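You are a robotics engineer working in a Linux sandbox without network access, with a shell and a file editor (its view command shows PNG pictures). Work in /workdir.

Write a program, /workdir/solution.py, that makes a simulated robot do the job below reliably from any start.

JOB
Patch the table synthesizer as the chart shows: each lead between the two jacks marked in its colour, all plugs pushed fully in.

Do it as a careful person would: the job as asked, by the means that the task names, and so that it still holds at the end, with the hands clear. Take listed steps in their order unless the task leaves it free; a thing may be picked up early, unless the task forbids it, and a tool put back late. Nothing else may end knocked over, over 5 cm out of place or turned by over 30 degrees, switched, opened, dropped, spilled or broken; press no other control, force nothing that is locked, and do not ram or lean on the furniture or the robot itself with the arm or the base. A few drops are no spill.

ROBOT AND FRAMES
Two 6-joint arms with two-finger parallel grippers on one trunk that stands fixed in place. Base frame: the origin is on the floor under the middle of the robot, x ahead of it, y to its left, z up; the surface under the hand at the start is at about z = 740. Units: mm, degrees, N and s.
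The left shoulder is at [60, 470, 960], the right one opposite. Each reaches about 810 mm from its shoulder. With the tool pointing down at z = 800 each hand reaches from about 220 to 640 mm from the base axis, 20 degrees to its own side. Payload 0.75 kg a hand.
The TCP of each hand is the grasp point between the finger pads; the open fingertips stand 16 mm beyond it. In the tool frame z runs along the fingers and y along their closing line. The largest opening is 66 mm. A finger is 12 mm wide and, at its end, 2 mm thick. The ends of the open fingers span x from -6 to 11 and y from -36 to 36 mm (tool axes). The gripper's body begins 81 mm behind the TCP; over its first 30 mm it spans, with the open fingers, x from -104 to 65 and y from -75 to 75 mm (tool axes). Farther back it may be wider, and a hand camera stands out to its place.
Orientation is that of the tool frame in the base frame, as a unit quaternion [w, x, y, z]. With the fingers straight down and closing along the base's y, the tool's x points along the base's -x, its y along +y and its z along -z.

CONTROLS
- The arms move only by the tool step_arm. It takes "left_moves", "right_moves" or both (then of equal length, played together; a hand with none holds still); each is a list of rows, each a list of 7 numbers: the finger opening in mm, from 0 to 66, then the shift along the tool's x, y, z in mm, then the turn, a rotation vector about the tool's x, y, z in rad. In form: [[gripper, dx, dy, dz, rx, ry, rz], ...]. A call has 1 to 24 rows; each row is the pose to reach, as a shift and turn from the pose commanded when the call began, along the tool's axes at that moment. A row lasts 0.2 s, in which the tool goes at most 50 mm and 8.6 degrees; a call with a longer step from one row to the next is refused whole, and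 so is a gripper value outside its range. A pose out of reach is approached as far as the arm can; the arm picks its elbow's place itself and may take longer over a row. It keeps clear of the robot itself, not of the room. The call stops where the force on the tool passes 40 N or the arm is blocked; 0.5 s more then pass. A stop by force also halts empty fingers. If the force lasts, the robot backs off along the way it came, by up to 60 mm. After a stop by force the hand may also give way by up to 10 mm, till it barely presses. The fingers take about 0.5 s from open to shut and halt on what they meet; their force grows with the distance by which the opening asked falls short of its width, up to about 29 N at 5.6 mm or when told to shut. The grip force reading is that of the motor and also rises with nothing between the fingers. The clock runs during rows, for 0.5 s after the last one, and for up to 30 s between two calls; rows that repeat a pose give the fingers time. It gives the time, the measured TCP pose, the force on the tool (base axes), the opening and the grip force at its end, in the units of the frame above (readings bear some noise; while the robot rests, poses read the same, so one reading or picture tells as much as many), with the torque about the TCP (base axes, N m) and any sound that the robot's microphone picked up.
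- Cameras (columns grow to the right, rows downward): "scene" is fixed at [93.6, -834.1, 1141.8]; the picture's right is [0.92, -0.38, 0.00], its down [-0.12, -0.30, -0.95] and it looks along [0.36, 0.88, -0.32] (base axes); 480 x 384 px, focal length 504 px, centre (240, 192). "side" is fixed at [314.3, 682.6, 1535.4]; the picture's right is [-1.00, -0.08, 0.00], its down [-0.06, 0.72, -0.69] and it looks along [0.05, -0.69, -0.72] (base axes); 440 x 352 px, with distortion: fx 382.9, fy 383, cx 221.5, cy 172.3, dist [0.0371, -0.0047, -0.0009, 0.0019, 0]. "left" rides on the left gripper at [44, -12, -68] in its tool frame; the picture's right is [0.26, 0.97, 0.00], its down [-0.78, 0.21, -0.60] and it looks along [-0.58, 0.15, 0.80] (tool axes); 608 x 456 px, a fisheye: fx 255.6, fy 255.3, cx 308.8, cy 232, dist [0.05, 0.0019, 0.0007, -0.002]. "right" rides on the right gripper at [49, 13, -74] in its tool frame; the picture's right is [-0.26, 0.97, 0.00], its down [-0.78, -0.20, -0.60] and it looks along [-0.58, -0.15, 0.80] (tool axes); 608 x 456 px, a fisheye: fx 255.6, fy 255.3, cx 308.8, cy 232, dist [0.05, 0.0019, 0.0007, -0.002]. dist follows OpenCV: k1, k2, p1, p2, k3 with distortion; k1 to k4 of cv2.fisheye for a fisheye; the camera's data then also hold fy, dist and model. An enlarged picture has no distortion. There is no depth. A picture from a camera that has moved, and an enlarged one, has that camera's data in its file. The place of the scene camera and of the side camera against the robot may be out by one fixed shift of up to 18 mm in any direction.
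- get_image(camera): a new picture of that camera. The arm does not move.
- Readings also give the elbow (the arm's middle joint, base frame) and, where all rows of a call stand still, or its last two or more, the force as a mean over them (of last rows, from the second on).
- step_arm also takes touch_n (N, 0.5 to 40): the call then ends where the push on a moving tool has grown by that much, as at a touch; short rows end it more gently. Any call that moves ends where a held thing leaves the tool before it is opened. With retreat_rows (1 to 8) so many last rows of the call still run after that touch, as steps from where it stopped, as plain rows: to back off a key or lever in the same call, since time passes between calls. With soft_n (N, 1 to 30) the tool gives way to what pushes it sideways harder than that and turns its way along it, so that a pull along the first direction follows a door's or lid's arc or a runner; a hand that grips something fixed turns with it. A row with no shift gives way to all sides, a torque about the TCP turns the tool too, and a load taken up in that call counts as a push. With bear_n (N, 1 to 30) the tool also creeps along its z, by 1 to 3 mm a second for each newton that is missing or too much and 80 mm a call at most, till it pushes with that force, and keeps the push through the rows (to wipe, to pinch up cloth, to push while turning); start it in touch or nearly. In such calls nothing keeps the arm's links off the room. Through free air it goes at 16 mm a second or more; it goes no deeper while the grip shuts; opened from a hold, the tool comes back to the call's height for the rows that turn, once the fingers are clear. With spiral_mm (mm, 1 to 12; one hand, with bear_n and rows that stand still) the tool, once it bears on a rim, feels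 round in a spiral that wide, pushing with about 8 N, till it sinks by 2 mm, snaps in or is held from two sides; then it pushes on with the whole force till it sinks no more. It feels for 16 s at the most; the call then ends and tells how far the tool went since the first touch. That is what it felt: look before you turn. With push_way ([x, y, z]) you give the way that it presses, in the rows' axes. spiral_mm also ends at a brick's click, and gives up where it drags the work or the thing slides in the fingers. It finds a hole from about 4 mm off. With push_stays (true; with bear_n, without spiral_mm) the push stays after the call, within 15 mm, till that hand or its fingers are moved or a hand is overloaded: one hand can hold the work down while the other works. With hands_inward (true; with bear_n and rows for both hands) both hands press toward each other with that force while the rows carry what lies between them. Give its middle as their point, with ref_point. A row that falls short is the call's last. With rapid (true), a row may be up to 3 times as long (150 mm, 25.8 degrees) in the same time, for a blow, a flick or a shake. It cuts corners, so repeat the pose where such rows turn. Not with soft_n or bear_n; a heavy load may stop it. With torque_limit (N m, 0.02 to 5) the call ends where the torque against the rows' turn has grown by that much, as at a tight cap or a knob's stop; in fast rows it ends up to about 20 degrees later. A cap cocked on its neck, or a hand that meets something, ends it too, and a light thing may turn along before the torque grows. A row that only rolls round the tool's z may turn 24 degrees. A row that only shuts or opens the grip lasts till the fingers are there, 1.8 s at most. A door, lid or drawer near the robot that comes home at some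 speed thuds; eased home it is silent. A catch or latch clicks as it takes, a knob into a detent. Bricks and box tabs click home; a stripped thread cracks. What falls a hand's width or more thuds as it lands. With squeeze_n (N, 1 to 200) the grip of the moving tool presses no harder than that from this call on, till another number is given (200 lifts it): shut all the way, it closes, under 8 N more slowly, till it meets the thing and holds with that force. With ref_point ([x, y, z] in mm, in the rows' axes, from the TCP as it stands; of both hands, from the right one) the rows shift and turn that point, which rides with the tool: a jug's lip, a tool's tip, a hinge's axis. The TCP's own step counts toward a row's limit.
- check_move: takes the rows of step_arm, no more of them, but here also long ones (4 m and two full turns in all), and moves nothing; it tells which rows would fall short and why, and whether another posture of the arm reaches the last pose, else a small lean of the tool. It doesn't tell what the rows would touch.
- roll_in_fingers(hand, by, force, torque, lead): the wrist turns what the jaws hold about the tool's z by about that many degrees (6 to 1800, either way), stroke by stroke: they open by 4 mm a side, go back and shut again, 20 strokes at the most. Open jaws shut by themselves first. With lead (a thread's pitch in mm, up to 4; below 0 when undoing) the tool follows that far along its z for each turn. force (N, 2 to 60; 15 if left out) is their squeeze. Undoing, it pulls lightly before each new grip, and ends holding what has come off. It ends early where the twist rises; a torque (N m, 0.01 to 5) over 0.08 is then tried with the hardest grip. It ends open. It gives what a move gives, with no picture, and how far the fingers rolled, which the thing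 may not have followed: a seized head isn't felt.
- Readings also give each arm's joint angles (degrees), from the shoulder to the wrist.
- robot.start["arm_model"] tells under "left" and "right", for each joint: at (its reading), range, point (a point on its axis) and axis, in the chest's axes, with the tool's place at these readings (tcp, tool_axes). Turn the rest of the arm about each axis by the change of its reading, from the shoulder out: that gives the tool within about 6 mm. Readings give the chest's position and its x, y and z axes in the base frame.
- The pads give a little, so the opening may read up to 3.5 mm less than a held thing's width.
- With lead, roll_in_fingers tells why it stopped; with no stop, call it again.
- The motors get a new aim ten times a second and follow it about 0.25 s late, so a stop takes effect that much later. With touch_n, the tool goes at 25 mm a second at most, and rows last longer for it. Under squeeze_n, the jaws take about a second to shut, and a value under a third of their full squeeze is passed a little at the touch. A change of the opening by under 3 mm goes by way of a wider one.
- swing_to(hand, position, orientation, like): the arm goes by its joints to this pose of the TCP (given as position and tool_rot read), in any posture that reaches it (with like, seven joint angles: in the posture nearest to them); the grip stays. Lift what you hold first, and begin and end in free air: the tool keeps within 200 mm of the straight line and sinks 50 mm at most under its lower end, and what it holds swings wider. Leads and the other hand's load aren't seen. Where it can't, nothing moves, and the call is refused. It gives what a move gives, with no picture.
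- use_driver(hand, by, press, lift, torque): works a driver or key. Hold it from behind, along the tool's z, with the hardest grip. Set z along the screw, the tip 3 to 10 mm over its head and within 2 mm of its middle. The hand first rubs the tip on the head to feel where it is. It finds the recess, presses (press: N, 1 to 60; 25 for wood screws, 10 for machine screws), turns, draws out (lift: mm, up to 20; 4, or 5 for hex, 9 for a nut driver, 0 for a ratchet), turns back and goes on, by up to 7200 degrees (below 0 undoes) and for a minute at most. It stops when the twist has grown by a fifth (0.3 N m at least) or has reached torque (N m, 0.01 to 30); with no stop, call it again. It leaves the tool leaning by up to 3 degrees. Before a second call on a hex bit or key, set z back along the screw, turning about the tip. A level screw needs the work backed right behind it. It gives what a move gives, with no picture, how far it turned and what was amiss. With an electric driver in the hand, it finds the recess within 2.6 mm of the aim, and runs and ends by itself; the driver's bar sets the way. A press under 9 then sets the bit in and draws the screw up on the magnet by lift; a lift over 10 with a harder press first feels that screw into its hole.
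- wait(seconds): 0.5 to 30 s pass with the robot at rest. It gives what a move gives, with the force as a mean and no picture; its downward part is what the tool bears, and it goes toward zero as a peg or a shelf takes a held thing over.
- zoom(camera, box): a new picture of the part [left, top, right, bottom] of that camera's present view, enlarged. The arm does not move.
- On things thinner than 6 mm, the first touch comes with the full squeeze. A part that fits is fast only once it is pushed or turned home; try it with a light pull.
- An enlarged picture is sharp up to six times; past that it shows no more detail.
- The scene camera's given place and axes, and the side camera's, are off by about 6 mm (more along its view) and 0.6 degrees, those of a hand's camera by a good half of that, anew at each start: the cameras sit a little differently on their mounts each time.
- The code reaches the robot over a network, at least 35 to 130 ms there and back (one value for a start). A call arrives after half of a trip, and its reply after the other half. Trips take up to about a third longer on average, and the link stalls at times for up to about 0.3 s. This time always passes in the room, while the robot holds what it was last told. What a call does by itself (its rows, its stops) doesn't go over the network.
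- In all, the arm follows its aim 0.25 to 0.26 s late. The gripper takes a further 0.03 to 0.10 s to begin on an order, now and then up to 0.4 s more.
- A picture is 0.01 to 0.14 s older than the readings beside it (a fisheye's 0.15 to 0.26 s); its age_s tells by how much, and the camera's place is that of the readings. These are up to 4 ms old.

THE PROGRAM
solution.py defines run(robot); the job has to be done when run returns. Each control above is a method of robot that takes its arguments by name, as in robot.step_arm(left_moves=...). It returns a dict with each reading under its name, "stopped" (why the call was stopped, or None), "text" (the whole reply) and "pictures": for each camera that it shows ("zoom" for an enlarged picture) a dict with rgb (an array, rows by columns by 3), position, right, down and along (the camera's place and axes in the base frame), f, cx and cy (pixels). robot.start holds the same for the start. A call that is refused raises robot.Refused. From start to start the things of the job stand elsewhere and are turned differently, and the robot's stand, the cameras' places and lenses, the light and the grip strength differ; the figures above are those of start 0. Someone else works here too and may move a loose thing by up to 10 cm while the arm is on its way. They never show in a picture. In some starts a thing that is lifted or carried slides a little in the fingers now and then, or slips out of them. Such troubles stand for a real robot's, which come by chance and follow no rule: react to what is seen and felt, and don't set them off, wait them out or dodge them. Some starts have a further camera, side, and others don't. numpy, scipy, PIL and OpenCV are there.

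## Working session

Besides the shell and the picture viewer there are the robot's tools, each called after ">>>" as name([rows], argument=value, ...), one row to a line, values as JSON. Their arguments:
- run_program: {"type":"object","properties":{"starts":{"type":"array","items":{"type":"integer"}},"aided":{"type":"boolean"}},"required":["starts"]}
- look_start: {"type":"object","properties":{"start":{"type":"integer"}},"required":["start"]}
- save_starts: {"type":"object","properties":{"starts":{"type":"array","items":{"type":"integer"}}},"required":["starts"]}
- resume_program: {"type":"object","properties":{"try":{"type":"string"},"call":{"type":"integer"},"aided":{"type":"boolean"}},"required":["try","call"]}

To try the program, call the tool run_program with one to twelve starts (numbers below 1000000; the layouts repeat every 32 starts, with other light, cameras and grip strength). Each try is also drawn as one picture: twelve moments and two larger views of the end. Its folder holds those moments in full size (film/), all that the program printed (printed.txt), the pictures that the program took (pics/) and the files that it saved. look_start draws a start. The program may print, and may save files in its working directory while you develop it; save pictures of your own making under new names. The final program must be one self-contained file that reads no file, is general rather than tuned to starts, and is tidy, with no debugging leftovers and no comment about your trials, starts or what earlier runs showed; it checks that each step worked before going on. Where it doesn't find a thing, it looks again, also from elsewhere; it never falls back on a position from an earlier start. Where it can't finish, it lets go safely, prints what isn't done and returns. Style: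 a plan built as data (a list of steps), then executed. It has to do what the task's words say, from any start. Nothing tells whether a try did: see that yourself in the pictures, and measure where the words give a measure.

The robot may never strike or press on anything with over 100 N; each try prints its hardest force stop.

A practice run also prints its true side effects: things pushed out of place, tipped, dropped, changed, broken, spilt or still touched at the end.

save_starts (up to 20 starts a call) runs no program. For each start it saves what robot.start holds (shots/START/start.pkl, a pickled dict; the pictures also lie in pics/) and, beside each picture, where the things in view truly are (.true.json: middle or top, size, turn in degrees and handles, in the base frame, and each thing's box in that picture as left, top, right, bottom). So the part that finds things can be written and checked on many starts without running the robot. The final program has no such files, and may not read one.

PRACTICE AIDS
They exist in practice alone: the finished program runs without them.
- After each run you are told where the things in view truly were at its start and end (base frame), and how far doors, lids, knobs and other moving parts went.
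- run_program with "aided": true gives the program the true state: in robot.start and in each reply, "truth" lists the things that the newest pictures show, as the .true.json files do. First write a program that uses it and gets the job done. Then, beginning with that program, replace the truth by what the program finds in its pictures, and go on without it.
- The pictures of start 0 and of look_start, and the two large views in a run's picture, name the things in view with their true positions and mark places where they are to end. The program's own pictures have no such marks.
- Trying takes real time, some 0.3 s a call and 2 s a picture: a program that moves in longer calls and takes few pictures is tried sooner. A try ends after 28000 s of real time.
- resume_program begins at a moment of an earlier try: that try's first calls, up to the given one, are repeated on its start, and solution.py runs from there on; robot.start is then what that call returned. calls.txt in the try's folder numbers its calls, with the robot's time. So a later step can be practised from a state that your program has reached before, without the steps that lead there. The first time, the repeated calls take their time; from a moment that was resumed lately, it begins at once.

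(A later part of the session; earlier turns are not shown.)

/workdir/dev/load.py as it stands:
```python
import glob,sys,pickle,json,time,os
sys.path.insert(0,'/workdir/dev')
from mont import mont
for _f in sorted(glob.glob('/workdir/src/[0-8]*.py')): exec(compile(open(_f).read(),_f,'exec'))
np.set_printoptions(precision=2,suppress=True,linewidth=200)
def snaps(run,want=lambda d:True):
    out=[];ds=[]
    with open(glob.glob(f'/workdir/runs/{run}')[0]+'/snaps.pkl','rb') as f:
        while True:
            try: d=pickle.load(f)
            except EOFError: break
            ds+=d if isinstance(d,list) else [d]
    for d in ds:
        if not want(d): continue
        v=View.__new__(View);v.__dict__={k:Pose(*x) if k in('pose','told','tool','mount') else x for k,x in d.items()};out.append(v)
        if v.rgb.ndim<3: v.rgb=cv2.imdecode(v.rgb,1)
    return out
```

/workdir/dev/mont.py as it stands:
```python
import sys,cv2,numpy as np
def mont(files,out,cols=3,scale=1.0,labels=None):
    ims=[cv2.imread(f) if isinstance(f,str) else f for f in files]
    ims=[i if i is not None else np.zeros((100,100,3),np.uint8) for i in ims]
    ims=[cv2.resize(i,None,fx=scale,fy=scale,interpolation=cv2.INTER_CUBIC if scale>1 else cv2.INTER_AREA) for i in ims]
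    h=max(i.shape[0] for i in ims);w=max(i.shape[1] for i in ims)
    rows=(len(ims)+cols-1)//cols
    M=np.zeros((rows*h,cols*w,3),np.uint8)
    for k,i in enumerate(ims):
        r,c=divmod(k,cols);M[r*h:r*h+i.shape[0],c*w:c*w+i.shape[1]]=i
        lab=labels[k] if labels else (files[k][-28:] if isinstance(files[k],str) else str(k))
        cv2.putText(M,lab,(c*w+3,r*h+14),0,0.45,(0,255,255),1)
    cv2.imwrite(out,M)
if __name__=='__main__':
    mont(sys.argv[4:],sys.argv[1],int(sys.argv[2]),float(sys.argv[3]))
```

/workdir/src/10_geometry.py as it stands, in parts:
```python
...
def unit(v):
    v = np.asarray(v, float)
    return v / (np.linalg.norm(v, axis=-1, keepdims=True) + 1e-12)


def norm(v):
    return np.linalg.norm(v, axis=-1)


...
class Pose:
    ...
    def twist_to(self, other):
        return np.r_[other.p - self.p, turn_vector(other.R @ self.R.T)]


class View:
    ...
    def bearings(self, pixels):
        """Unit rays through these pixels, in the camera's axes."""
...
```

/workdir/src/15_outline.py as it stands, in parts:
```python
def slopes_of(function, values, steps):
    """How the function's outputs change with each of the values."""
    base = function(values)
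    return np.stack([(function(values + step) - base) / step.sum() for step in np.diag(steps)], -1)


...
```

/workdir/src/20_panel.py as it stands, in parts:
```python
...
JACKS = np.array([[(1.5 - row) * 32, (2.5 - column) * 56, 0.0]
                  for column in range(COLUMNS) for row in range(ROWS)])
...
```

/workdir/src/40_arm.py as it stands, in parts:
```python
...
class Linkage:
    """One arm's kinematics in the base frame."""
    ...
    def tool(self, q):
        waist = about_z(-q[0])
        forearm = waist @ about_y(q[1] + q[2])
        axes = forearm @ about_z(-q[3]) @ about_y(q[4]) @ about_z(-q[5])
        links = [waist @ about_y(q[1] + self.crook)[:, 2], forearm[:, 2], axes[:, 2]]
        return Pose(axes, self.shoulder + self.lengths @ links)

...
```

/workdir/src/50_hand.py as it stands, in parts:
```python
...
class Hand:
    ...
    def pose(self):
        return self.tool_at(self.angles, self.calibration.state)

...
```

```bash
cd /workdir/dev && cat > an1.py <<'E'
from load import *
D,model=pickle.load(open('/workdir/runs/013_start14/lag.pkl','rb'))
C=np.array([.22,.22,.25,.4,.4,.4])
name='left';L=Linkage(model[name],[0,0,960])
def jac(L,q): b=L.tool(q);return slopes_of(lambda x:b.twist_to(L.tool(x)),q,np.full(6,1e-5))
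for x in [x for x in D if x['hand']==name][:63]:
    r=x['reply'];J=jac(L,x['q']);w=np.r_[np.array(r[name+'_wrist_force'])/1000,r[name+'_ft_torque']];tau=J.T@w
    print('%-6s'%x['tag'],'dq',np.degrees(x['q']-x['q0']),'lag',np.degrees(x['aims'][-1]-x['q']),'Ct-lag',C*tau-np.degrees(x['aims'][-1]-x['q']))
print(D[6]['reply']['text'])
E
python3 an1.py | sed 's/  */ /g'
```

```text
go dq [ 0.16 -11.12 48.6 -54.06 -63.02 24.76] lag [ 0.05 -0.93 -0.04 0.01 -0.01 -0.27] Ct-lag [ 0. 1.14 -0.14 -0.02 -0.17 0.29]
centre dq [-0.12 -0.05 0.27 -0.38 -0.24 0.58] lag [ 0.12 0.05 -0.27 0.38 0.24 -0.58] Ct-lag [-0.12 -0.06 0.03 -0.43 -0.36 0.59]
wait dq [-0.01 -0.02 0.06 -0.06 -0.02 0.06] lag [ 0.13 0.07 -0.32 0.44 0.26 -0.64] Ct-lag [-0.08 -0.11 0.1 -0.48 -0.39 0.65]
wait dq [ 0. -0.01 0.04 -0.05 -0.02 0.06] lag [ 0.12 0.08 -0.36 0.49 0.28 -0.7 ] Ct-lag [-0.13 -0.13 0.11 -0.55 -0.39 0.71]
wait dq [ 0.08 0.02 0.04 -0.38 0.12 0.38] lag [ 0.04 0.06 -0.4 0.87 0.16 -1.07] Ct-lag [-0.07 -0.04 0.21 -0.91 -0.25 1.09]
exact dq [-0.04 -0.01 -0.03 0.35 -0.04 -0.45] lag [ 0.08 0.06 -0.37 0.52 0.2 -0.62] Ct-lag [-0.07 -0.08 0.21 -0.55 -0.28 0.63]
exact dq [ 0. -0.02 0.03 -0.02 -0. 0.03] lag [ 0.08 0.08 -0.4 0.54 0.2 -0.65] Ct-lag [-0.02 -0.11 0.25 -0.55 -0.31 0.66]
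exact dq [ 0.02 -0.02 -0.02 0.06 0.04 -0.05] lag [ 0.06 0.11 -0.39 0.49 0.17 -0.6 ] Ct-lag [ 0.01 -0.05 0.31 -0.48 -0.26 0.61]
exact dq [-0.01 0. 0.02 -0.04 -0.02 0.04] lag [ 0.07 0.11 -0.41 0.52 0.19 -0.63] Ct-lag [-0.1 -0.08 0.3 -0.54 -0.23 0.66]
exact dq [ 0.01 -0.01 0.01 -0.01 0.01 0.02] lag [ 0.05 0.11 -0.43 0.54 0.18 -0.66] Ct-lag [-0.04 -0.08 0.31 -0.56 -0.26 0.66]
exact dq [ 0.01 -0.01 0.01 -0.01 0.01 0.02] lag [ 0.04 0.12 -0.44 0.55 0.18 -0.68] Ct-lag [ 0.01 -0.14 0.29 -0.57 -0.28 0.68]
exact dq [-0.01 -0.01 0.02 -0.01 -0.01 0. ] lag [ 0.05 0.13 -0.46 0.56 0.19 -0.68] Ct-lag [-0.02 -0.13 0.33 -0.57 -0.28 0.69]
exact dq [ 0. -0.01 -0.01 0.03 0.01 -0.03] lag [ 0.05 0.15 -0.45 0.53 0.17 -0.65] Ct-lag [-0.04 -0.1 0.36 -0.52 -0.26 0.67]
tiny dq [ 0.05 0.01 0.05 -0.39 0.04 0.51] lag [-0. 0.12 -0.51 0.94 0.15 -1.19] Ct-lag [-0.03 -0.04 0.59 -0.91 -0.11 1.21]
tiny dq [ 0.01 -0. -0.02 0.04 0.02 -0.04] lag [-0.01 0.14 -0.48 0.88 0.12 -1.12] Ct-lag [ 0.02 0. 0.66 -0.83 -0.04 1.12]
tiny dq [-0. -0. -0.04 0.08 0.03 -0.09] lag [-0.01 0.13 -0.44 0.82 0.1 -1.06] Ct-lag [ 0. -0.15 0.43 -0.83 -0.09 1.06]
tiny dq [-0.07 -0.03 -0.02 0.36 -0.12 -0.35] lag [ 0.06 0.17 -0.41 0.43 0.21 -0.68] Ct-lag [-0.05 0. 0.61 -0.38 -0.16 0.68]
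tiny dq [ 0.03 -0. 0.06 -0.35 -0.02 0.36] lag [ 0.03 0.16 -0.47 0.82 0.24 -1.07] Ct-lag [-0.04 -0.07 0.56 -0.8 -0.21 1.06]
tiny dq [-0.04 0. -0.07 0.4 -0.03 -0.51] lag [ 0.07 0.17 -0.4 0.39 0.25 -0.52] Ct-lag [-0.1 -0.15 0.53 -0.36 -0.2 0.52]
tiny dq [ 0.04 0.01 -0.09 0.32 0.33 -0.25] lag [ 0.03 0.15 -0.32 0.1 -0.06 -0.31] Ct-lag [-0.06 -0.12 0.52 -0.06 0.15 0.3 ]
tiny dq [ 0.01 0.02 0.03 -0.33 -0.13 0.36] lag [ 0.02 0.14 -0.35 0.4 0.06 -0.64] Ct-lag [-0.09 -0.1 0.54 -0.38 0.03 0.63]
two dq [-0.02 0.01 -0.17 1.09 0.28 -1.19] lag [ 0.04 -0.12 -0.3 -0.1 -0.01 -0.09] Ct-lag [-0.11 0.31 0.6 0.14 0.12 0.07]
two dq [ 0.02 -0.02 0.04 -0.66 -0.06 0.84] lag [ 0.02 0.15 -0.22 -0.02 -0.17 -0.28] Ct-lag [-0.08 -0.07 0.41 0.08 0.28 0.3 ]
two dq [ 0.13 0.02 -0.03 -0.02 0.09 0.12] lag [-0.12 -0.11 -0.31 0.58 -0.04 -1.05] Ct-lag [ 0.14 0.31 0.6 -0.52 0.09 1.03]
two dq [ 0.01 -0.02 -0. -0.45 0.01 0.4 ] lag [-0.13 0.15 -0.19 0.45 -0.27 -0.79] Ct-lag [ 0.07 -0.14 0.28 -0.44 0.35 0.8 ]
two dq [ 0.04 0. -0.03 0.54 0.01 -0.55] lag [-0.17 -0.1 -0.27 0.49 -0.07 -0.89] Ct-lag [ 0.13 0.16 0.31 -0.5 0.04 0.88]
two dq [ 0.08 0.01 -0.02 -0.52 0.08 0.62] lag [-0.25 0.13 -0.14 0.43 -0.37 -0.85] Ct-lag [ 0.21 -0.04 0.28 -0.39 0.43 0.86]
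two dq [-0.04 -0.03 -0.01 0.62 -0.07 -0.79] lag [-0.21 -0.08 -0.25 0.4 -0.08 -0.71] Ct-lag [ 0.18 0.19 0.37 -0.38 0.1 0.7 ]
two dq [ 0.08 0.03 0. -0.91 0.16 0.92] lag [-0.29 0.13 -0.14 0.73 -0.45 -0.98] Ct-lag [ 0.33 -0.08 0.16 -0.72 0.45 0.97]
touch dq [-0.05 -0.02 0.03 0.32 -0.13 -0.25] lag [-0.24 -0.09 -0.28 0.99 -0.11 -1.37] Ct-lag [ 0.23 0.18 0.38 -0.97 0.14 1.38]
touch dq [-0.03 -0.01 -0.04 0.08 0.01 -0.11] lag [-0.22 0.16 -0.13 0.33 -0.33 -0.62] Ct-lag [ 0.18 -0.28 -0.04 -0.39 0.32 0.6 ]
touch dq [-0.03 0.01 -0.05 0.58 0.08 -0.68] lag [-0.18 -0.09 -0.2 0.34 -0.2 -0.58] Ct-lag [ 0.13 0.21 0.37 -0.31 0.29 0.57]
touch dq [-0.04 -0.03 0.04 -0.24 -0.14 0.22] lag [-0.14 0.18 -0.12 -0.01 -0.27 -0.15] Ct-lag [ 0.21 -0.26 0.04 0.01 0.21 0.17]
touch dq [-0.02 -0.01 0.03 0.25 -0.06 -0.34] lag [-0.12 -0.05 -0.27 0.32 0. -0.47] Ct-lag [ 0.17 0.23 0.45 -0.28 -0. 0.45]
touch dq [ 0.03 0.01 -0.02 -0.55 0.09 0.71] lag [-0.15 0.18 -0.14 0.29 -0.3 -0.53] Ct-lag [ 0.07 -0.15 0.18 -0.29 0.36 0.53]
touch dq [-0.02 -0. -0.01 0.55 -0.03 -0.61] lag [-0.13 -0.06 -0.24 0.32 -0.05 -0.56] Ct-lag [ 0.26 0.15 0.35 -0.26 -0.02 0.56]
touch dq [ 0.03 -0.01 0. -0.27 0.05 0.36] lag [-0.15 0.19 -0.12 0.01 -0.32 -0.27] Ct-lag [ 0.09 -0.16 0.1 -0.01 0.31 0.29]
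j2 dq [-0.01 0.05 -0.1 -0.51 0.04 0.5 ] lag [-0.15 0.4 -0.02 0.51 -0.36 -0.77] Ct-lag [ 0.12 -0.59 -0.18 -0.55 0.36 0.79]
j2 dq [-0.07 -0.03 0.05 0.92 -0.18 -1.25] lag [-0.08 0.68 -0.08 -0.4 -0.18 0.47] Ct-lag [ 0.12 -0.73 0.04 0.4 0.19 -0.46]
j2 dq [-0.12 -0. 0.05 -0.61 -0.24 0.48] lag [ 0.04 0.93 -0.13 0.2 0.05 -0. ] Ct-lag [-0.04 -1.06 0.04 -0.22 -0.01 0.01]
j2 dq [-0.02 0.14 0. 0.07 -0.04 0.11] lag [ 0.06 1.04 -0.13 0.14 0.09 -0.11] Ct-lag [-0.15 -1.09 0.3 -0.13 0.1 0.1 ]
j2 dq [ 0.06 0.44 -0.09 0.77 0.2 -0.56] lag [ 0. 0.85 -0.04 -0.63 -0.11 0.45] Ct-lag [-0.09 -0.84 0.35 0.68 0.32 -0.45]
j2 dq [-0.06 0.15 -0.02 -0.54 -0.09 0.57] lag [ 0.06 0.95 -0.02 -0.08 -0.02 -0.12] Ct-lag [-0.06 -1.09 -0.01 0.08 0.06 0.12]
j2 dq [-0.01 0.27 -0.09 0.3 0.09 -0.36] lag [ 0.07 0.93 0.08 -0.38 -0.11 0.24] Ct-lag [-0.21 -1.01 -0.07 0.38 0.21 -0.22]
j2 dq [ 0.04 0.21 0.08 -0.2 0.01 0.4 ] lag [ 0.03 0.96 0. -0.18 -0.12 -0.16] Ct-lag [-0.1 -1.01 0.14 0.21 0.22 0.17]
j2 dq [-0. 0.12 -0.05 -0.12 0.06 0.09] lag [ 0.03 1.09 0.05 -0.06 -0.19 -0.25] Ct-lag [ 0. -1.25 -0.09 0.07 0.19 0.26]
j2 dq [ 0.02 0.32 0.07 -0.08 -0.1 -0.15] lag [ 0.01 1.02 -0.02 0.02 -0.08 -0.1 ] Ct-lag [-0.04 -1.23 -0.07 -0.05 0.17 0.1 ]
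j2 dq [-0.06 0.02 -0.06 0.92 -0.02 -0.95] lag [ 0.07 0.75 0.04 -0.9 -0.06 0.85] Ct-lag [-0.14 -0.7 0.17 0.93 0.19 -0.86]
j2 dq [ 0.04 -0.02 0.02 -0.58 0. 0.52] lag [ 0.03 0.53 0.01 -0.32 -0.06 0.33] Ct-lag [-0.16 -0.58 0.09 0.35 0.2 -0.3 ]
j2 dq [ 0.07 0.05 -0.09 0. 0.21 0.11] lag [-0.04 0.22 0.11 -0.32 -0.27 0.22] Ct-lag [-0.1 -0.22 0.1 0.33 0.45 -0.24]
j2 dq [-0.06 -0.03 0.02 -0.23 -0.1 0.3 ] lag [ 0.01 0. 0.09 -0.09 -0.17 -0.08] Ct-lag [-0. 0.01 -0.07 0.12 0.19 0.09]
j2 dq [ 0.02 0.01 -0.06 0.3 0.09 -0.16] lag [-0.01 -0.26 0.15 -0.4 -0.26 0.09] Ct-lag [-0.02 0.38 -0.02 0.42 0.29 -0.1 ]
j2 dq [ 0.01 -0.02 0.1 -0.07 -0.11 -0.11] lag [-0.02 -0.49 0.06 -0.32 -0.15 0.2 ] Ct-lag [ 0.12 0.57 -0.19 0.31 -0. -0.19]
j2 dq [ 0.04 -0.04 -0.06 -0.39 0.04 0.59] lag [-0.06 -0.7 0.12 0.07 -0.19 -0.39] Ct-lag [ 0.07 0.79 -0.21 -0.07 0.07 0.41]
j2 dq [ 0.03 -0.01 0.01 -0.01 0.02 0.04] lag [-0.1 -0.95 0.11 0.08 -0.21 -0.43] Ct-lag [ 0.24 1.05 -0.2 -0.1 0.04 0.41]
j2 dq [ 0. -0.01 -0.02 -0.19 0.02 0.15] lag [-0.1 -1.18 0.13 0.27 -0.23 -0.59] Ct-lag [ 0.08 1.28 -0.35 -0.33 0.08 0.59]
j2 dq [ 0.01 -0.07 0.04 -0.03 0.01 -0. ] lag [-0.11 -1.36 0.09 0.3 -0.24 -0.59] Ct-lag [ 0.11 1.48 -0.25 -0.34 0.1 0.58]
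j2 dq [ 0.02 -0.29 0.07 0.18 -0.04 -0.4 ] lag [-0.14 -1.32 0.02 0.12 -0.2 -0.19] Ct-lag [ 0.16 1.46 -0.16 -0.15 0.03 0.19]
j2 dq [-0.03 -0.26 -0.03 -0.15 -0.01 0.27] lag [-0.11 -1.31 0.05 0.27 -0.19 -0.45] Ct-lag [ 0.16 1.46 -0.23 -0.29 0. 0.47]
j2 dq [ 0.05 -0.28 -0.01 0.45 0.2 -0.47] lag [-0.16 -1.29 0.06 -0.18 -0.39 0.01] Ct-lag [ 0.19 1.57 0.01 0.19 0.27 -0.03]
j2 dq [-0.1 -0.4 0.13 -0.88 -0.18 0.89] lag [-0.07 -1.14 -0.07 0.69 -0.2 -0.88] Ct-lag [ 0.25 1.26 -0.14 -0.7 -0.05 0.89]
j2 dq [ 0.03 -0.09 -0.01 0.41 0.08 -0.37] lag [-0.1 -1.3 -0.06 0.29 -0.29 -0.51] Ct-lag [ 0.15 1.49 0.05 -0.28 0.18 0.5 ]
j2 dq [-0.04 -0.34 0.07 0.19 -0.13 -0.35] lag [-0.06 -1.2 -0.13 0.1 -0.16 -0.16] Ct-lag [ 0.03 1.4 0.15 -0.09 0.09 0.17]
clock: 5.8
left_position: [395.3, 135.2, 894.8]
left_tool_rot: [0.337, 0.16, 0.926, -0.061]
left_wrist_force: [2.1, -2.1, 0.1]
left_mean force: [1.82, -1.87, -0.29]
left_ft_torque: [0.02, 0.01, 0.04]
left_finger_gap: 66.1
left_finger_force: 0.0
left_joint angles: [53.6, 13.7, 0.0, 115.5, -54.5, 26.0, 78.9]
left_elbow: [137.2, 366.2, 1237.1]
right_position: [394.6, -132.7, 892.3]
right_tool_rot: [0.338, -0.162, 0.925, 0.056]
right_wrist_force: [-0.1, 1.4, 0.1]
right_mean force: [0.47, 0.52, 0.39]
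right_ft_torque: [-0.02, -0.01, -0.01]
right_finger_gap: 66.1
right_finger_force: 0.1
right_joint angles: [54.1, 14.4, 0.0, 115.1, -55.3, 26.6, 79.8]
right_elbow: [137.9, -363.0, 1235.9]
chest position: [-0.1, 0.2, 960.1]
chest axes: [[1.0, 0.0, 0.0], [0.0, 1.0, 0.0], [0.0, 0.0, 1.0]]
```

```bash
cd /workdir/dev && cat > an1.py <<'E'
from load import *
D,model=pickle.load(open('/workdir/runs/013_start14/lag.pkl','rb'))
name='left';L=Linkage(model[name],[0,0,960])
for x in [x for x in D if x['hand']==name][:63]:
    r=x['reply']
    print('%-6s'%x['tag'],r[name+'_position'],r[name+'_tool_rot'],np.delete(r[name+'_joint angles'],2),np.degrees(x['q']),r[name+'_elbow'],r['chest position'])
E
python3 an1.py | sed 's/  */ /g'; cat /workdir/start0/pics/000_left.json
```

```text
go [395.4, 133.8, 895.7] [0.337, 0.162, 0.926, -0.06] [ 53.6 13.8 115.1 -53.7 26.1 77.9] [ 53.69 13.78 115.16 -53.96 26.16 78.17] [137.2, 366.2, 1237.1] [-0.1, 0.2, 960.1]
centre [395.5, 134.9, 895.0] [0.337, 0.16, 0.926, -0.061] [ 53.6 13.8 115.4 -54.5 26. 78.9] [ 53.57 13.73 115.42 -54.34 25.92 78.75] [137.2, 366.2, 1237.1] [-0.1, 0.2, 960.1]
wait [395.4, 135.1, 894.9] [0.337, 0.16, 0.926, -0.061] [ 53.6 13.8 115.4 -54.5 26. 78.9] [ 53.56 13.71 115.48 -54.4 25.9 78.81] [137.2, 366.2, 1237.1] [-0.1, 0.2, 960.1]
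wait [395.3, 135.2, 894.8] [0.337, 0.16, 0.926, -0.061] [ 53.6 13.7 115.5 -54.5 26. 78.9] [ 53.57 13.7 115.52 -54.45 25.88 78.87] [137.2, 366.2, 1237.1] [-0.1, 0.2, 960.1]
wait [395.2, 135.3, 894.7] [0.338, 0.16, 0.926, -0.06] [ 53.6 13.7 115.5 -54.5 26. 78.9] [ 53.65 13.72 115.56 -54.83 26. 79.25] [137.2, 366.2, 1237.1] [-0.1, 0.2, 960.1]
exact [395.1, 135.3, 894.6] [0.337, 0.161, 0.926, -0.06] [ 53.6 13.7 115.5 -54.5 26. 78.9] [ 53.61 13.72 115.53 -54.48 25.96 78.8 ] [136.1, 366.0, 1236.9] [-0.1, 0.2, 960.1]
exact [395.0, 135.4, 894.6] [0.337, 0.161, 0.926, -0.06] [ 53.6 13.7 115.5 -54.5 26. 78.9] [ 53.61 13.7 115.56 -54.5 25.96 78.82] [136.1, 366.0, 1236.9] [-0.1, 0.2, 960.1]
exact [394.9, 135.3, 894.8] [0.337, 0.161, 0.926, -0.06] [ 53.7 13.7 115.6 -54.5 26. 78.9] [ 53.63 13.67 115.55 -54.45 25.99 78.77] [136.1, 366.0, 1236.9] [-0.1, 0.2, 960.1]
exact [394.9, 135.4, 894.7] [0.337, 0.161, 0.926, -0.06] [ 53.7 13.7 115.6 -54.5 26. 78.9] [ 53.62 13.68 115.57 -54.48 25.97 78.81] [136.1, 366.0, 1236.9] [-0.1, 0.2, 960.1]
exact [394.8, 135.4, 894.7] [0.337, 0.161, 0.926, -0.06] [ 53.7 13.7 115.6 -54.6 26. 78.9] [ 53.64 13.67 115.59 -54.5 25.98 78.83] [136.1, 366.0, 1236.9] [-0.1, 0.2, 960.1]
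exact [394.7, 135.4, 894.7] [0.337, 0.161, 0.926, -0.06] [ 53.7 13.7 115.6 -54.6 26. 78.9] [ 53.65 13.66 115.6 -54.51 25.99 78.85] [136.1, 366.0, 1236.9] [-0.1, 0.2, 960.1]
exact [394.7, 135.5, 894.7] [0.337, 0.161, 0.926, -0.06] [ 53.7 13.7 115.6 -54.6 26. 78.9] [ 53.64 13.65 115.62 -54.52 25.98 78.86] [136.1, 366.0, 1236.9] [-0.1, 0.2, 960.1]
exact [394.7, 135.5, 894.8] [0.337, 0.161, 0.926, -0.06] [ 53.7 13.7 115.6 -54.6 26. 78.9] [ 53.64 13.63 115.61 -54.49 25.99 78.82] [136.1, 366.0, 1236.9] [-0.1, 0.2, 960.1]
tiny [394.7, 135.5, 894.8] [0.338, 0.16, 0.926, -0.06] [ 53.7 13.7 115.6 -54.6 26. 79.1] [ 53.69 13.64 115.66 -54.87 26.02 79.33] [136.1, 366.0, 1236.9] [-0.1, 0.2, 960.1]
tiny [394.7, 135.4, 894.9] [0.338, 0.16, 0.926, -0.06] [ 53.7 13.7 115.6 -54.6 26. 79.1] [ 53.7 13.64 115.63 -54.84 26.04 79.3 ] [136.1, 366.0, 1236.9] [-0.1, 0.2, 960.1]
tiny [394.8, 135.3, 895.1] [0.338, 0.16, 0.926, -0.06] [ 53.7 13.7 115.6 -54.6 26. 79.1] [ 53.7 13.64 115.59 -54.76 26.07 79.2 ] [136.1, 366.0, 1236.9] [-0.1, 0.2, 960.1]
tiny [394.8, 135.2, 895.2] [0.337, 0.16, 0.926, -0.061] [ 53.7 13.7 115.6 -54.6 26. 79.1] [ 53.63 13.61 115.57 -54.39 25.95 78.85] [136.1, 366.0, 1236.9] [-0.1, 0.2, 960.1]
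tiny [394.8, 135.2, 895.2] [0.338, 0.16, 0.926, -0.061] [ 53.7 13.6 115.6 -54.5 26. 78.9] [ 53.66 13.61 115.63 -54.75 25.93 79.21] [136.1, 366.0, 1236.9] [-0.1, 0.2, 960.1]
tiny [394.8, 135.1, 895.2] [0.337, 0.161, 0.926, -0.061] [ 53.7 13.6 115.5 -54.4 26. 78.8] [ 53.62 13.61 115.56 -54.35 25.91 78.7 ] [136.1, 366.0, 1236.9] [-0.1, 0.2, 960.1]
tiny [394.7, 135.6, 895.2] [0.336, 0.16, 0.926, -0.059] [ 53.7 13.6 115.5 -54. 26.2 78.5] [ 53.66 13.62 115.48 -54.03 26.24 78.45] [136.1, 366.0, 1236.9] [-0.1, 0.2, 960.1]
tiny [394.8, 135.2, 895.2] [0.337, 0.16, 0.926, -0.06] [ 53.7 13.6 115.4 -54. 26.2 78.5] [ 53.67 13.64 115.51 -54.36 26.1 78.81] [136.1, 366.0, 1236.9] [-0.1, 0.2, 960.1]
two [394.4, 135.6, 894.9] [0.334, 0.161, 0.927, -0.058] [ 53.7 13.6 115.4 -53.5 26.4 77.8] [ 53.65 13.65 115.34 -53.28 26.38 77.62] [136.0, 366.0, 1238.1] [-0.1, 0.2, 960.1]
two [394.9, 135.4, 895.5] [0.336, 0.159, 0.926, -0.059] [ 53.7 13.6 115.4 -53.9 26.4 78.3] [ 53.67 13.63 115.38 -53.94 26.33 78.45] [136.0, 366.0, 1238.1] [-0.1, 0.2, 960.1]
two [394.3, 134.8, 895.5] [0.336, 0.159, 0.926, -0.059] [ 53.8 13.6 115.3 -53.7 26.4 78.1] [ 53.81 13.65 115.35 -53.96 26.42 78.57] [136.0, 366.0, 1238.1] [-0.1, 0.2, 960.1]
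two [394.8, 134.7, 896.1] [0.338, 0.159, 0.926, -0.059] [ 53.8 13.6 115.3 -54.1 26.4 78.5] [ 53.82 13.63 115.35 -54.41 26.43 78.97] [136.0, 366.0, 1238.1] [-0.1, 0.2, 960.1]
two [394.0, 134.4, 895.7] [0.336, 0.16, 0.926, -0.059] [ 53.9 13.6 115.3 -53.6 26.5 78.1] [ 53.86 13.64 115.32 -53.87 26.44 78.41] [136.0, 366.0, 1238.1] [-0.1, 0.2, 960.1]
two [394.3, 134.1, 896.2] [0.338, 0.159, 0.926, -0.059] [ 53.9 13.6 115.3 -54. 26.5 78.6] [ 53.94 13.65 115.3 -54.39 26.53 79.03] [136.0, 366.0, 1238.1] [-0.1, 0.2, 960.1]
two [393.8, 134.1, 895.9] [0.336, 0.161, 0.926, -0.059] [ 53.9 13.6 115.3 -53.6 26.5 78. ] [ 53.9 13.62 115.29 -53.78 26.45 78.23] [136.0, 366.0, 1238.1] [-0.1, 0.2, 960.1]
two [394.5, 134.1, 896.5] [0.339, 0.16, 0.925, -0.058] [ 53.9 13.6 115.3 -54.3 26.5 78.7] [ 53.98 13.65 115.29 -54.69 26.61 79.15] [136.0, 366.0, 1238.1] [-0.1, 0.2, 960.1]
touch [394.2, 134.1, 896.2] [0.338, 0.16, 0.926, -0.059] [ 53.9 13.6 115.3 -54. 26.5 78.5] [ 53.93 13.63 115.32 -54.37 26.48 78.9 ] [136.0, 366.0, 1238.1] [-0.1, 0.2, 960.1]
touch [394.4, 134.1, 896.4] [0.338, 0.16, 0.926, -0.059] [ 53.9 13.6 115.3 -54.2 26.5 78.6] [ 53.91 13.62 115.29 -54.29 26.49 78.79] [136.0, 366.0, 1238.1] [-0.1, 0.2, 960.1]
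touch [394.1, 134.4, 896.0] [0.336, 0.161, 0.926, -0.058] [ 53.9 13.6 115.2 -53.7 26.5 78. ] [ 53.87 13.63 115.24 -53.71 26.57 78.11] [136.0, 366.0, 1238.1] [-0.1, 0.2, 960.1]
touch [394.4, 134.3, 896.3] [0.337, 0.161, 0.926, -0.059] [ 53.8 13.6 115.2 -53.9 26.5 78.2] [ 53.84 13.6 115.28 -53.95 26.43 78.33] [136.0, 366.0, 1238.1] [-0.1, 0.2, 960.1]
touch [394.1, 134.4, 896.0] [0.336, 0.162, 0.926, -0.059] [ 53.8 13.6 115.2 -53.5 26.5 77.7] [ 53.81 13.59 115.31 -53.7 26.37 77.99] [136.0, 366.0, 1238.1] [-0.1, 0.2, 960.1]
touch [394.7, 134.4, 896.5] [0.338, 0.16, 0.926, -0.059] [ 53.8 13.6 115.2 -53.9 26.5 78.3] [ 53.84 13.6 115.3 -54.25 26.46 78.7 ] [136.0, 366.0, 1238.1] [-0.1, 0.2, 960.1]
touch [394.2, 134.4, 896.1] [0.336, 0.161, 0.926, -0.059] [ 53.8 13.6 115.2 -53.5 26.5 77.8] [ 53.82 13.6 115.28 -53.7 26.42 78.09] [136.0, 366.0, 1238.1] [-0.1, 0.2, 960.1]
touch [394.4, 134.4, 896.4] [0.337, 0.16, 0.926, -0.059] [ 53.8 13.6 115.2 -53.7 26.5 78.1] [ 53.84 13.59 115.28 -53.97 26.48 78.45] [136.0, 366.0, 1238.1] [-0.1, 0.2, 960.1]
j2 [395.4, 134.1, 897.1] [0.339, 0.159, 0.925, -0.059] [ 53.8 13.6 115.2 -54.4 26.5 78.8] [ 53.84 13.63 115.18 -54.47 26.52 78.95] [136.0, 366.0, 1238.1] [-0.1, 0.2, 960.1]
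j2 [394.4, 134.2, 896.2] [0.336, 0.163, 0.926, -0.059] [ 53.8 13.6 115.2 -53.6 26.4 77.7] [ 53.77 13.6 115.24 -53.56 26.34 77.7 ] [136.0, 366.0, 1238.1] [-0.1, 0.2, 960.1]
j2 [395.5, 134.3, 896.6] [0.338, 0.163, 0.925, -0.06] [ 53.6 13.6 115.2 -53.9 26.1 78. ] [ 53.65 13.6 115.29 -54.16 26.11 78.18] [136.0, 367.0, 1238.0] [-0.1, 0.2, 960.1]
j2 [395.4, 134.4, 895.4] [0.337, 0.162, 0.926, -0.06] [ 53.6 13.8 115.2 -53.9 26.1 78.2] [ 53.63 13.74 115.29 -54.1 26.07 78.29] [136.9, 365.9, 1237.1] [-0.1, 0.2, 960.1]
j2 [394.3, 134.8, 891.5] [0.332, 0.162, 0.928, -0.057] [ 53.6 14.2 115.2 -53.1 26.3 77.4] [ 53.69 14.18 115.2 -53.33 26.27 77.72] [138.0, 364.0, 1236.0] [-0.1, 0.2, 960.1]
j2 [395.2, 134.8, 891.0] [0.333, 0.161, 0.927, -0.057] [ 53.6 14.3 115.1 -53.6 26.3 78. ] [ 53.63 14.33 115.18 -53.88 26.18 78.29] [138.0, 364.0, 1236.0] [-0.1, 0.2, 960.1]
j2 [395.1, 135.0, 889.0] [0.331, 0.162, 0.928, -0.055] [ 53.6 14.5 115.1 -53.5 26.3 77.9] [ 53.62 14.6 115.08 -53.58 26.27 77.93] [139.2, 363.1, 1235.0] [-0.1, 0.2, 960.1]
j2 [394.7, 135.4, 887.0] [0.33, 0.161, 0.929, -0.054] [ 53.7 14.8 115.1 -53.6 26.3 78.1] [ 53.66 14.82 115.16 -53.78 26.28 78.34] [140.0, 361.9, 1235.1] [-0.1, 0.2, 960.1]
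j2 [395.0, 135.5, 886.4] [0.33, 0.161, 0.929, -0.053] [ 53.7 15. 115.1 -54. 26.3 78.5] [ 53.66 14.94 115.11 -53.9 26.35 78.43] [140.1, 360.9, 1234.0] [-0.1, 0.2, 960.1]
j2 [394.4, 135.7, 883.5] [0.328, 0.164, 0.929, -0.051] [ 53.7 15.2 115.1 -53.6 26.3 77.9] [ 53.68 15.26 115.18 -53.98 26.25 78.27] [141.0, 359.8, 1234.0] [-0.1, 0.2, 960.1]
j2 [393.8, 135.8, 882.8] [0.325, 0.165, 0.93, -0.051] [ 53.7 15.3 115.1 -53. 26.3 77.2] [ 53.62 15.28 115.12 -53.06 26.22 77.32] [141.0, 359.8, 1234.0] [-0.1, 0.2, 960.1]
j2 [394.2, 135.6, 883.4] [0.327, 0.165, 0.929, -0.051] [ 53.7 15.3 115.1 -53.5 26.3 77.7] [ 53.66 15.25 115.14 -53.64 26.22 77.84] [141.0, 359.8, 1234.0] [-0.1, 0.2, 960.1]
j2 [394.2, 135.5, 883.4] [0.327, 0.164, 0.929, -0.05] [ 53.7 15.3 115.1 -53.4 26.3 77.7] [ 53.73 15.31 115.05 -53.64 26.43 77.95] [141.0, 359.8, 1234.0] [-0.1, 0.2, 960.1]
j2 [394.7, 135.5, 883.8] [0.328, 0.163, 0.929, -0.051] [ 53.7 15.3 115.1 -53.7 26.4 78.1] [ 53.68 15.28 115.07 -53.87 26.33 78.25] [141.0, 359.8, 1234.0] [-0.1, 0.2, 960.1]
j2 [394.5, 135.4, 883.8] [0.327, 0.162, 0.929, -0.051] [ 53.7 15.3 115.1 -53.6 26.4 78.1] [ 53.7 15.29 115. -53.56 26.42 78.09] [141.0, 359.8, 1234.0] [-0.1, 0.2, 960.1]
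j2 [394.1, 135.4, 883.5] [0.327, 0.164, 0.929, -0.051] [ 53.7 15.2 115.1 -53.2 26.4 77.6] [ 53.71 15.27 115.1 -53.64 26.31 77.98] [141.0, 359.8, 1234.0] [-0.1, 0.2, 960.1]
j2 [394.6, 134.9, 884.5] [0.329, 0.162, 0.929, -0.052] [ 53.8 15.2 115. -54. 26.4 78.5] [ 53.76 15.23 115.04 -54.03 26.35 78.57] [141.0, 359.8, 1234.0] [-0.1, 0.2, 960.1]
j2 [394.4, 134.8, 884.5] [0.329, 0.162, 0.929, -0.052] [ 53.8 15.2 115. -53.9 26.4 78.5] [ 53.79 15.23 115.05 -54.04 26.37 78.61] [140.1, 360.0, 1233.9] [-0.1, 0.2, 960.1]
j2 [394.7, 134.7, 884.9] [0.33, 0.162, 0.929, -0.052] [ 53.8 15.2 115. -54.1 26.4 78.6] [ 53.79 15.21 115.03 -54.23 26.39 78.76] [140.1, 360.0, 1233.9] [-0.1, 0.2, 960.1]
j2 [394.6, 134.8, 885.3] [0.33, 0.162, 0.928, -0.052] [ 53.8 15.2 115.1 -54.2 26.4 78.6] [ 53.8 15.14 115.07 -54.26 26.4 78.76] [140.1, 360.0, 1233.9] [-0.1, 0.2, 960.1]
j2 [394.2, 134.6, 887.1] [0.331, 0.164, 0.928, -0.053] [ 53.8 14.9 115.1 -53.8 26.4 78. ] [ 53.83 14.85 115.14 -54.08 26.36 78.36] [139.9, 361.1, 1235.2] [-0.1, 0.2, 960.1]
j2 [394.8, 134.3, 889.5] [0.333, 0.162, 0.927, -0.055] [ 53.8 14.6 115.1 -54. 26.4 78.4] [ 53.8 14.59 115.11 -54.23 26.35 78.63] [139.0, 363.1, 1235.2] [-0.1, 0.2, 960.1]
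j2 [394.3, 134.4, 891.3] [0.333, 0.162, 0.927, -0.055] [ 53.8 14.3 115.1 -53.5 26.5 77.8] [ 53.86 14.32 115.1 -53.78 26.55 78.16] [138.0, 364.1, 1235.8] [-0.1, 0.2, 960.1]
j2 [395.6, 134.5, 894.7] [0.338, 0.16, 0.926, -0.058] [ 53.8 14. 115.2 -54.7 26.4 79.1] [ 53.76 13.92 115.23 -54.65 26.36 79.05] [137.1, 365.0, 1237.0] [-0.1, 0.2, 960.1]
j2 [395.1, 134.5, 895.1] [0.337, 0.16, 0.926, -0.058] [ 53.8 13.9 115.2 -54.2 26.4 78.6] [ 53.79 13.83 115.22 -54.25 26.45 78.68] [137.1, 365.0, 1237.0] [-0.1, 0.2, 960.1]
j2 [395.0, 134.3, 897.4] [0.338, 0.161, 0.925, -0.06] [ 53.8 13.5 115.2 -53.8 26.4 78.1] [ 53.75 13.48 115.28 -54.06 26.32 78.33] [136.1, 366.9, 1238.0] [-0.1, 0.2, 960.1]
{"position": [296.2, 85.2, 1068.3], "right": [-0.2555, 0.9667, 0.0131], "down": [0.7808, 0.1982, 0.5924], "along": [0.5702, 0.1616, -0.8054], "f": 255.6, "cx": 308.8, "cy": 232.0, "fy": 255.3, "dist": [0.05, 0.0019, 0.0007, -0.002], "model": "fisheye", "age_s": 0.195}
```

```bash
cd /workdir/dev && python3 - <<'E'
import json,glob,numpy as np,pickle
names=set()
for s in range(32):
    T={}
    for f in glob.glob(f'../shots/{s}/pics/*.true.json')+glob.glob(f'../shots/{s}/*.true.json'):
        d=json.load(open(f))
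        for t in (d if isinstance(d,list) else d.get('things',[])):
            names.add(t.get('name'));T[t.get('name')]=t
    if s<2: print({k:v for k,v in T.items() if 'plug' not in k and 'lead' not in k})
print(names)
print(pickle.load(open('../shots/0/start.pkl','rb'))['arm_model']['left']['range'])
E
cat > t_chart0.py <<'E'
from load import *
ims=[];labs=[]
for r in (14,2,29,31):
    for v in snaps(f'012_start{r}',lambda d:d['tag']=='chart' and not d['fisheye']):
        ims.append(np.ascontiguousarray(v.rgb[...,::-1]));labs.append(f'{r} {v.hand}');print(v.rgb.shape,v.focal,v.pose.p)
mont(ims,'/workdir/view/a.png',4,.7,labs)
E
python3 t_chart0.py
```

```text
{}
{}
{'pink patch lead', 'green plug', 'purple patch lead', 'green patch lead', 'red patch lead', 'purple plug', 'yellow plug', 'pink plug', 'red plug', 'blue patch lead', 'yellow patch lead'}
[[-175.0, 175.0], [-104.0, 70.0], [0.0, 0.0], [2.0, 178.0], [-175.0, 175.0], [-105.0, 126.0], [-175.0, 175.0]]
(608, 608, 3) [519.7 519.7] [-55.07  66.58 266.33]
(608, 608, 3) [522. 522.] [-54.76 -65.43 264.69]
(608, 608, 3) [525.8 525.8] [-55.86  64.64 264.33]
(608, 608, 3) [523.6 523.6] [-57.03 -62.23 265.62]
(608, 608, 3) [518. 518.] [-48.28 112.35 260.88]
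(608, 608, 3) [522.9 522.9] [-56.77 -64.73 266.35]
(608, 608, 3) [521.4 521.4] [-57.64  65.22 266.97]
(608, 608, 3) [523.6 523.6] [-56.38 -64.43 267.7 ]
```

View /workdir/view/a.png

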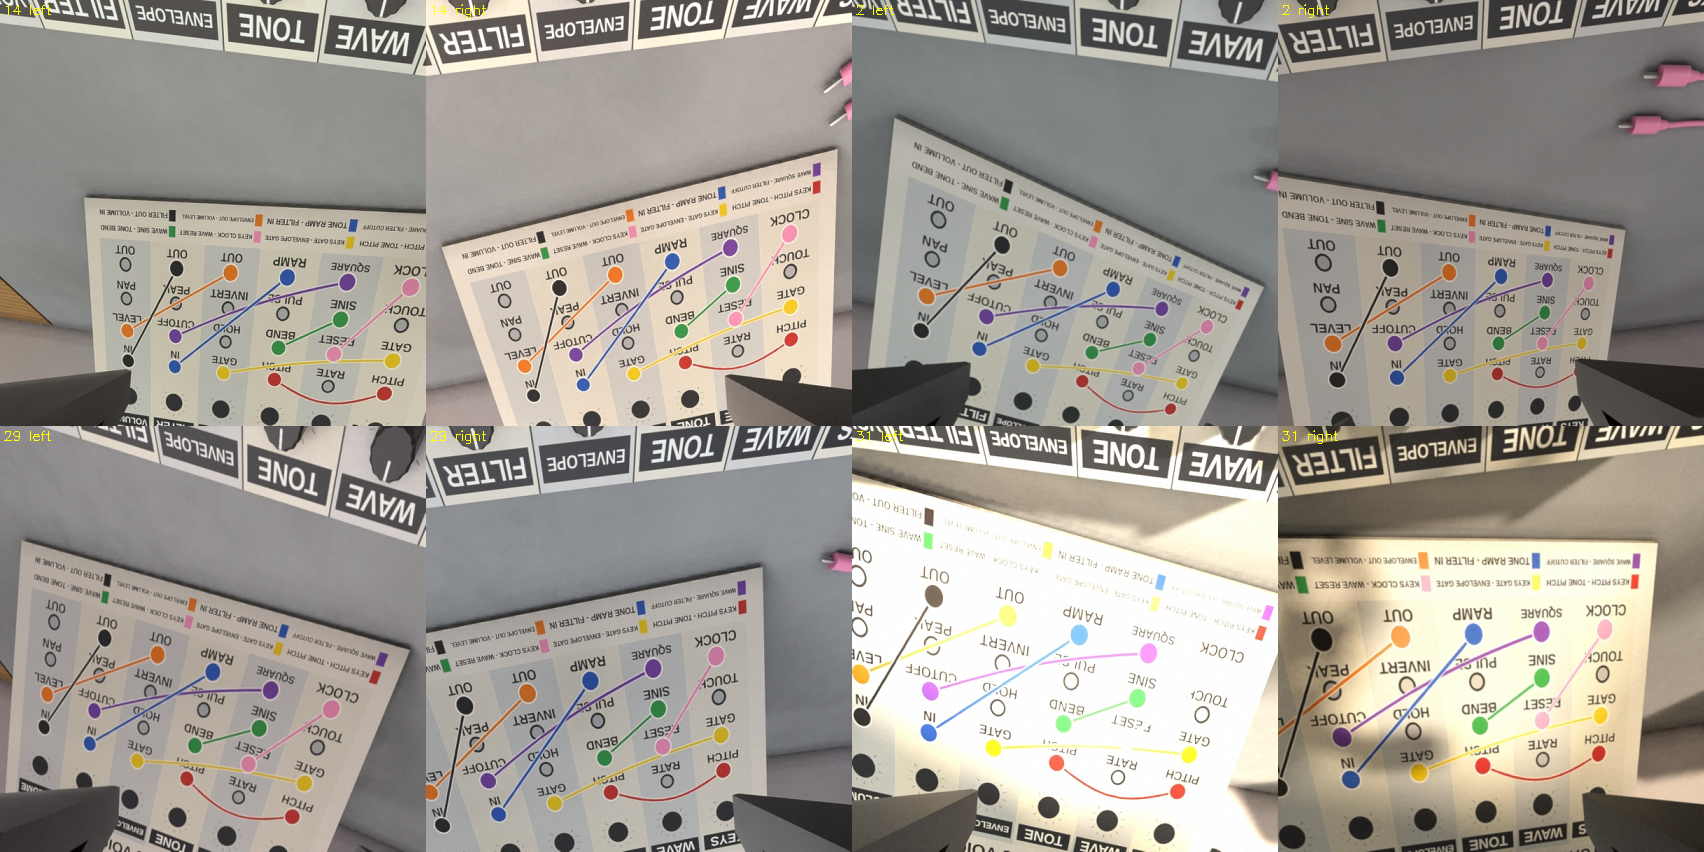

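```bash
cd /workdir/dev && cat > t_chart1.py <<'E'
from load import *
from scipy.optimize import least_squares
P={14:{0:((384,393),(791,339)),1:((392,360),(790,306)),3:((411,287),(789,233)),19:((176,268),(559,287)),20:((128,361),(533,395)),21:((127,330),(524,366)),7:((347,282),(730,247)),16:((174,366),(583,384)),'k2':((269,416),(690,399)),'k3':((220,409),(641,409))},
2:{1:((1182,383),(1581,343)),3:((1207,326),(1588,283)),19:((1002,245),(1390,267)),20:((921,330),(1337,379)),7:((1161,308),(1547,280)),16:((979,348),(1397,377)),8:((1082,381),(1497,373)),'k2':((1071,414),(1495,409)),'k3':((1023,400),(1449,412))},
29:{0:((292,817),(723,770)),1:((304,783),(721,735)),3:((331,709),(715,655)),19:((104,638),(464,705)),20:((44,727),(443,825)),7:((270,689),(653,668)),16:((89,743),(498,814)),'k2':((226,836),(667,822)),'k3':((177,817),(615,832))},
31:{0:((1177,791),(1598,753)),1:((1189,754),(1600,715)),19:((933,596),(1321,639)),7:((1148,653),(1541,631)),16:((928,732),(1350,779)),11:((1079,634),(1473,634)),'k2':((1048,807),(1485,817)),'k3':((988,793),(1424,822))}}
for i,(r,d) in enumerate(P.items()):
    V=snaps(f'012_start{r}',lambda d:d['tag']=='chart' and not d['fisheye']);X={}
    for k,uv in d.items():
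        A=np.zeros((3,3));b=np.zeros(3)
        for v,u in zip(V,uv):
            ray=v.pose.R@v.bearings(np.mod(u,426)/0.7);M=np.eye(3)-np.outer(ray,ray);A+=M;b+=M@v.pose.p
        X[k]=np.linalg.solve(A,b)
    ks=[k for k in X if not isinstance(k,str)];B=np.c_[JACKS[ks,0]/32,JACKS[ks,1]/56,np.ones(len(ks))]
    c=np.linalg.lstsq(B,[X[k] for k in ks],rcond=None)[0]
    print(r,'row',c[0],norm(c[0]),'col',c[1],norm(c[1]),'centre',c[2],'tilt',np.degrees(np.arcsin(unit(c[0])[2])),'knobs',[np.linalg.lstsq(c[:2].T,X[k]-c[2],rcond=None)[0] for k in('k2','k3')])
E
python3 t_chart1.py; grep -h seen ../runs/012_start{14,2,29,31}/log.txt | cut -c1-150
```

```text
14 row [18.5   1.9  32.17] 37.16080274593766 col [-7.63 64.66  0.06] 65.10623779801 centre [352.81  29.68  51.31] tilt 59.96326287908831 knobs [array([2.75, 0.51]), array([ 2.73, -0.48])]
2 row [17.24 -6.04 32.41] 37.20087678595068 col [22.97 61.5  -0.32] 65.65041628976418 centre [360.72  -6.32  50.23] tilt 60.59396712343538 knobs [array([2.76, 0.49]), array([ 2.75, -0.51])]
29 row [17.74  1.29 32.21] 36.79201819064728 col [-3.66 64.    0.04] 64.1008918938096 centre [310.36 -63.87  54.36] tilt 61.0858853197003 knobs [array([2.81, 1.43]), array([2.78, 0.44])]
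31 row [18.85 -2.68 31.94] 37.18319395450857 col [ 8.52 64.68  0.22] 65.24373977476787 centre [267.17 -39.42  50.48] tilt 59.197432011973646 knobs [array([2.85, 0.5 ]), array([ 2.81, -0.51])]
[12 15.8 23] seen 0.54136074 [ 52.33 -14.62 -80.48] [387.88  24.48 795.92  -0.01]
[27 35.6 52] seen 0.5990012 [ 50.    16.41 -73.33] [374.28  12.95 795.39  -0.04]
[12 15.6 21] seen 0.5753566 [ 48.71 -13.78 -76.38] [434.43  -8.72 795.35   0.06]
[27 36.8 51] seen 0.58968043 [ 49.95  16.02 -81.18] [448.44   2.29 795.81   0.09]
[12 14.8 21] seen 0.4903764 [ 47.83 -11.12 -74.74] [457.07 -92.28 795.87   0.06]
[27 34.4 49] seen 0.61429554 [ 47.58  14.87 -72.58] [471.29 -81.76 795.73   0.08]
[12 15.4 22] seen 0.32658666 [ 47.47 -13.74 -70.63] [449.52   5.45 795.52   0.01]
[27 35.9 51] seen 0.47811556 [ 50.33  14.83 -76.26] [449.63   3.73 795.25   0.02]
```

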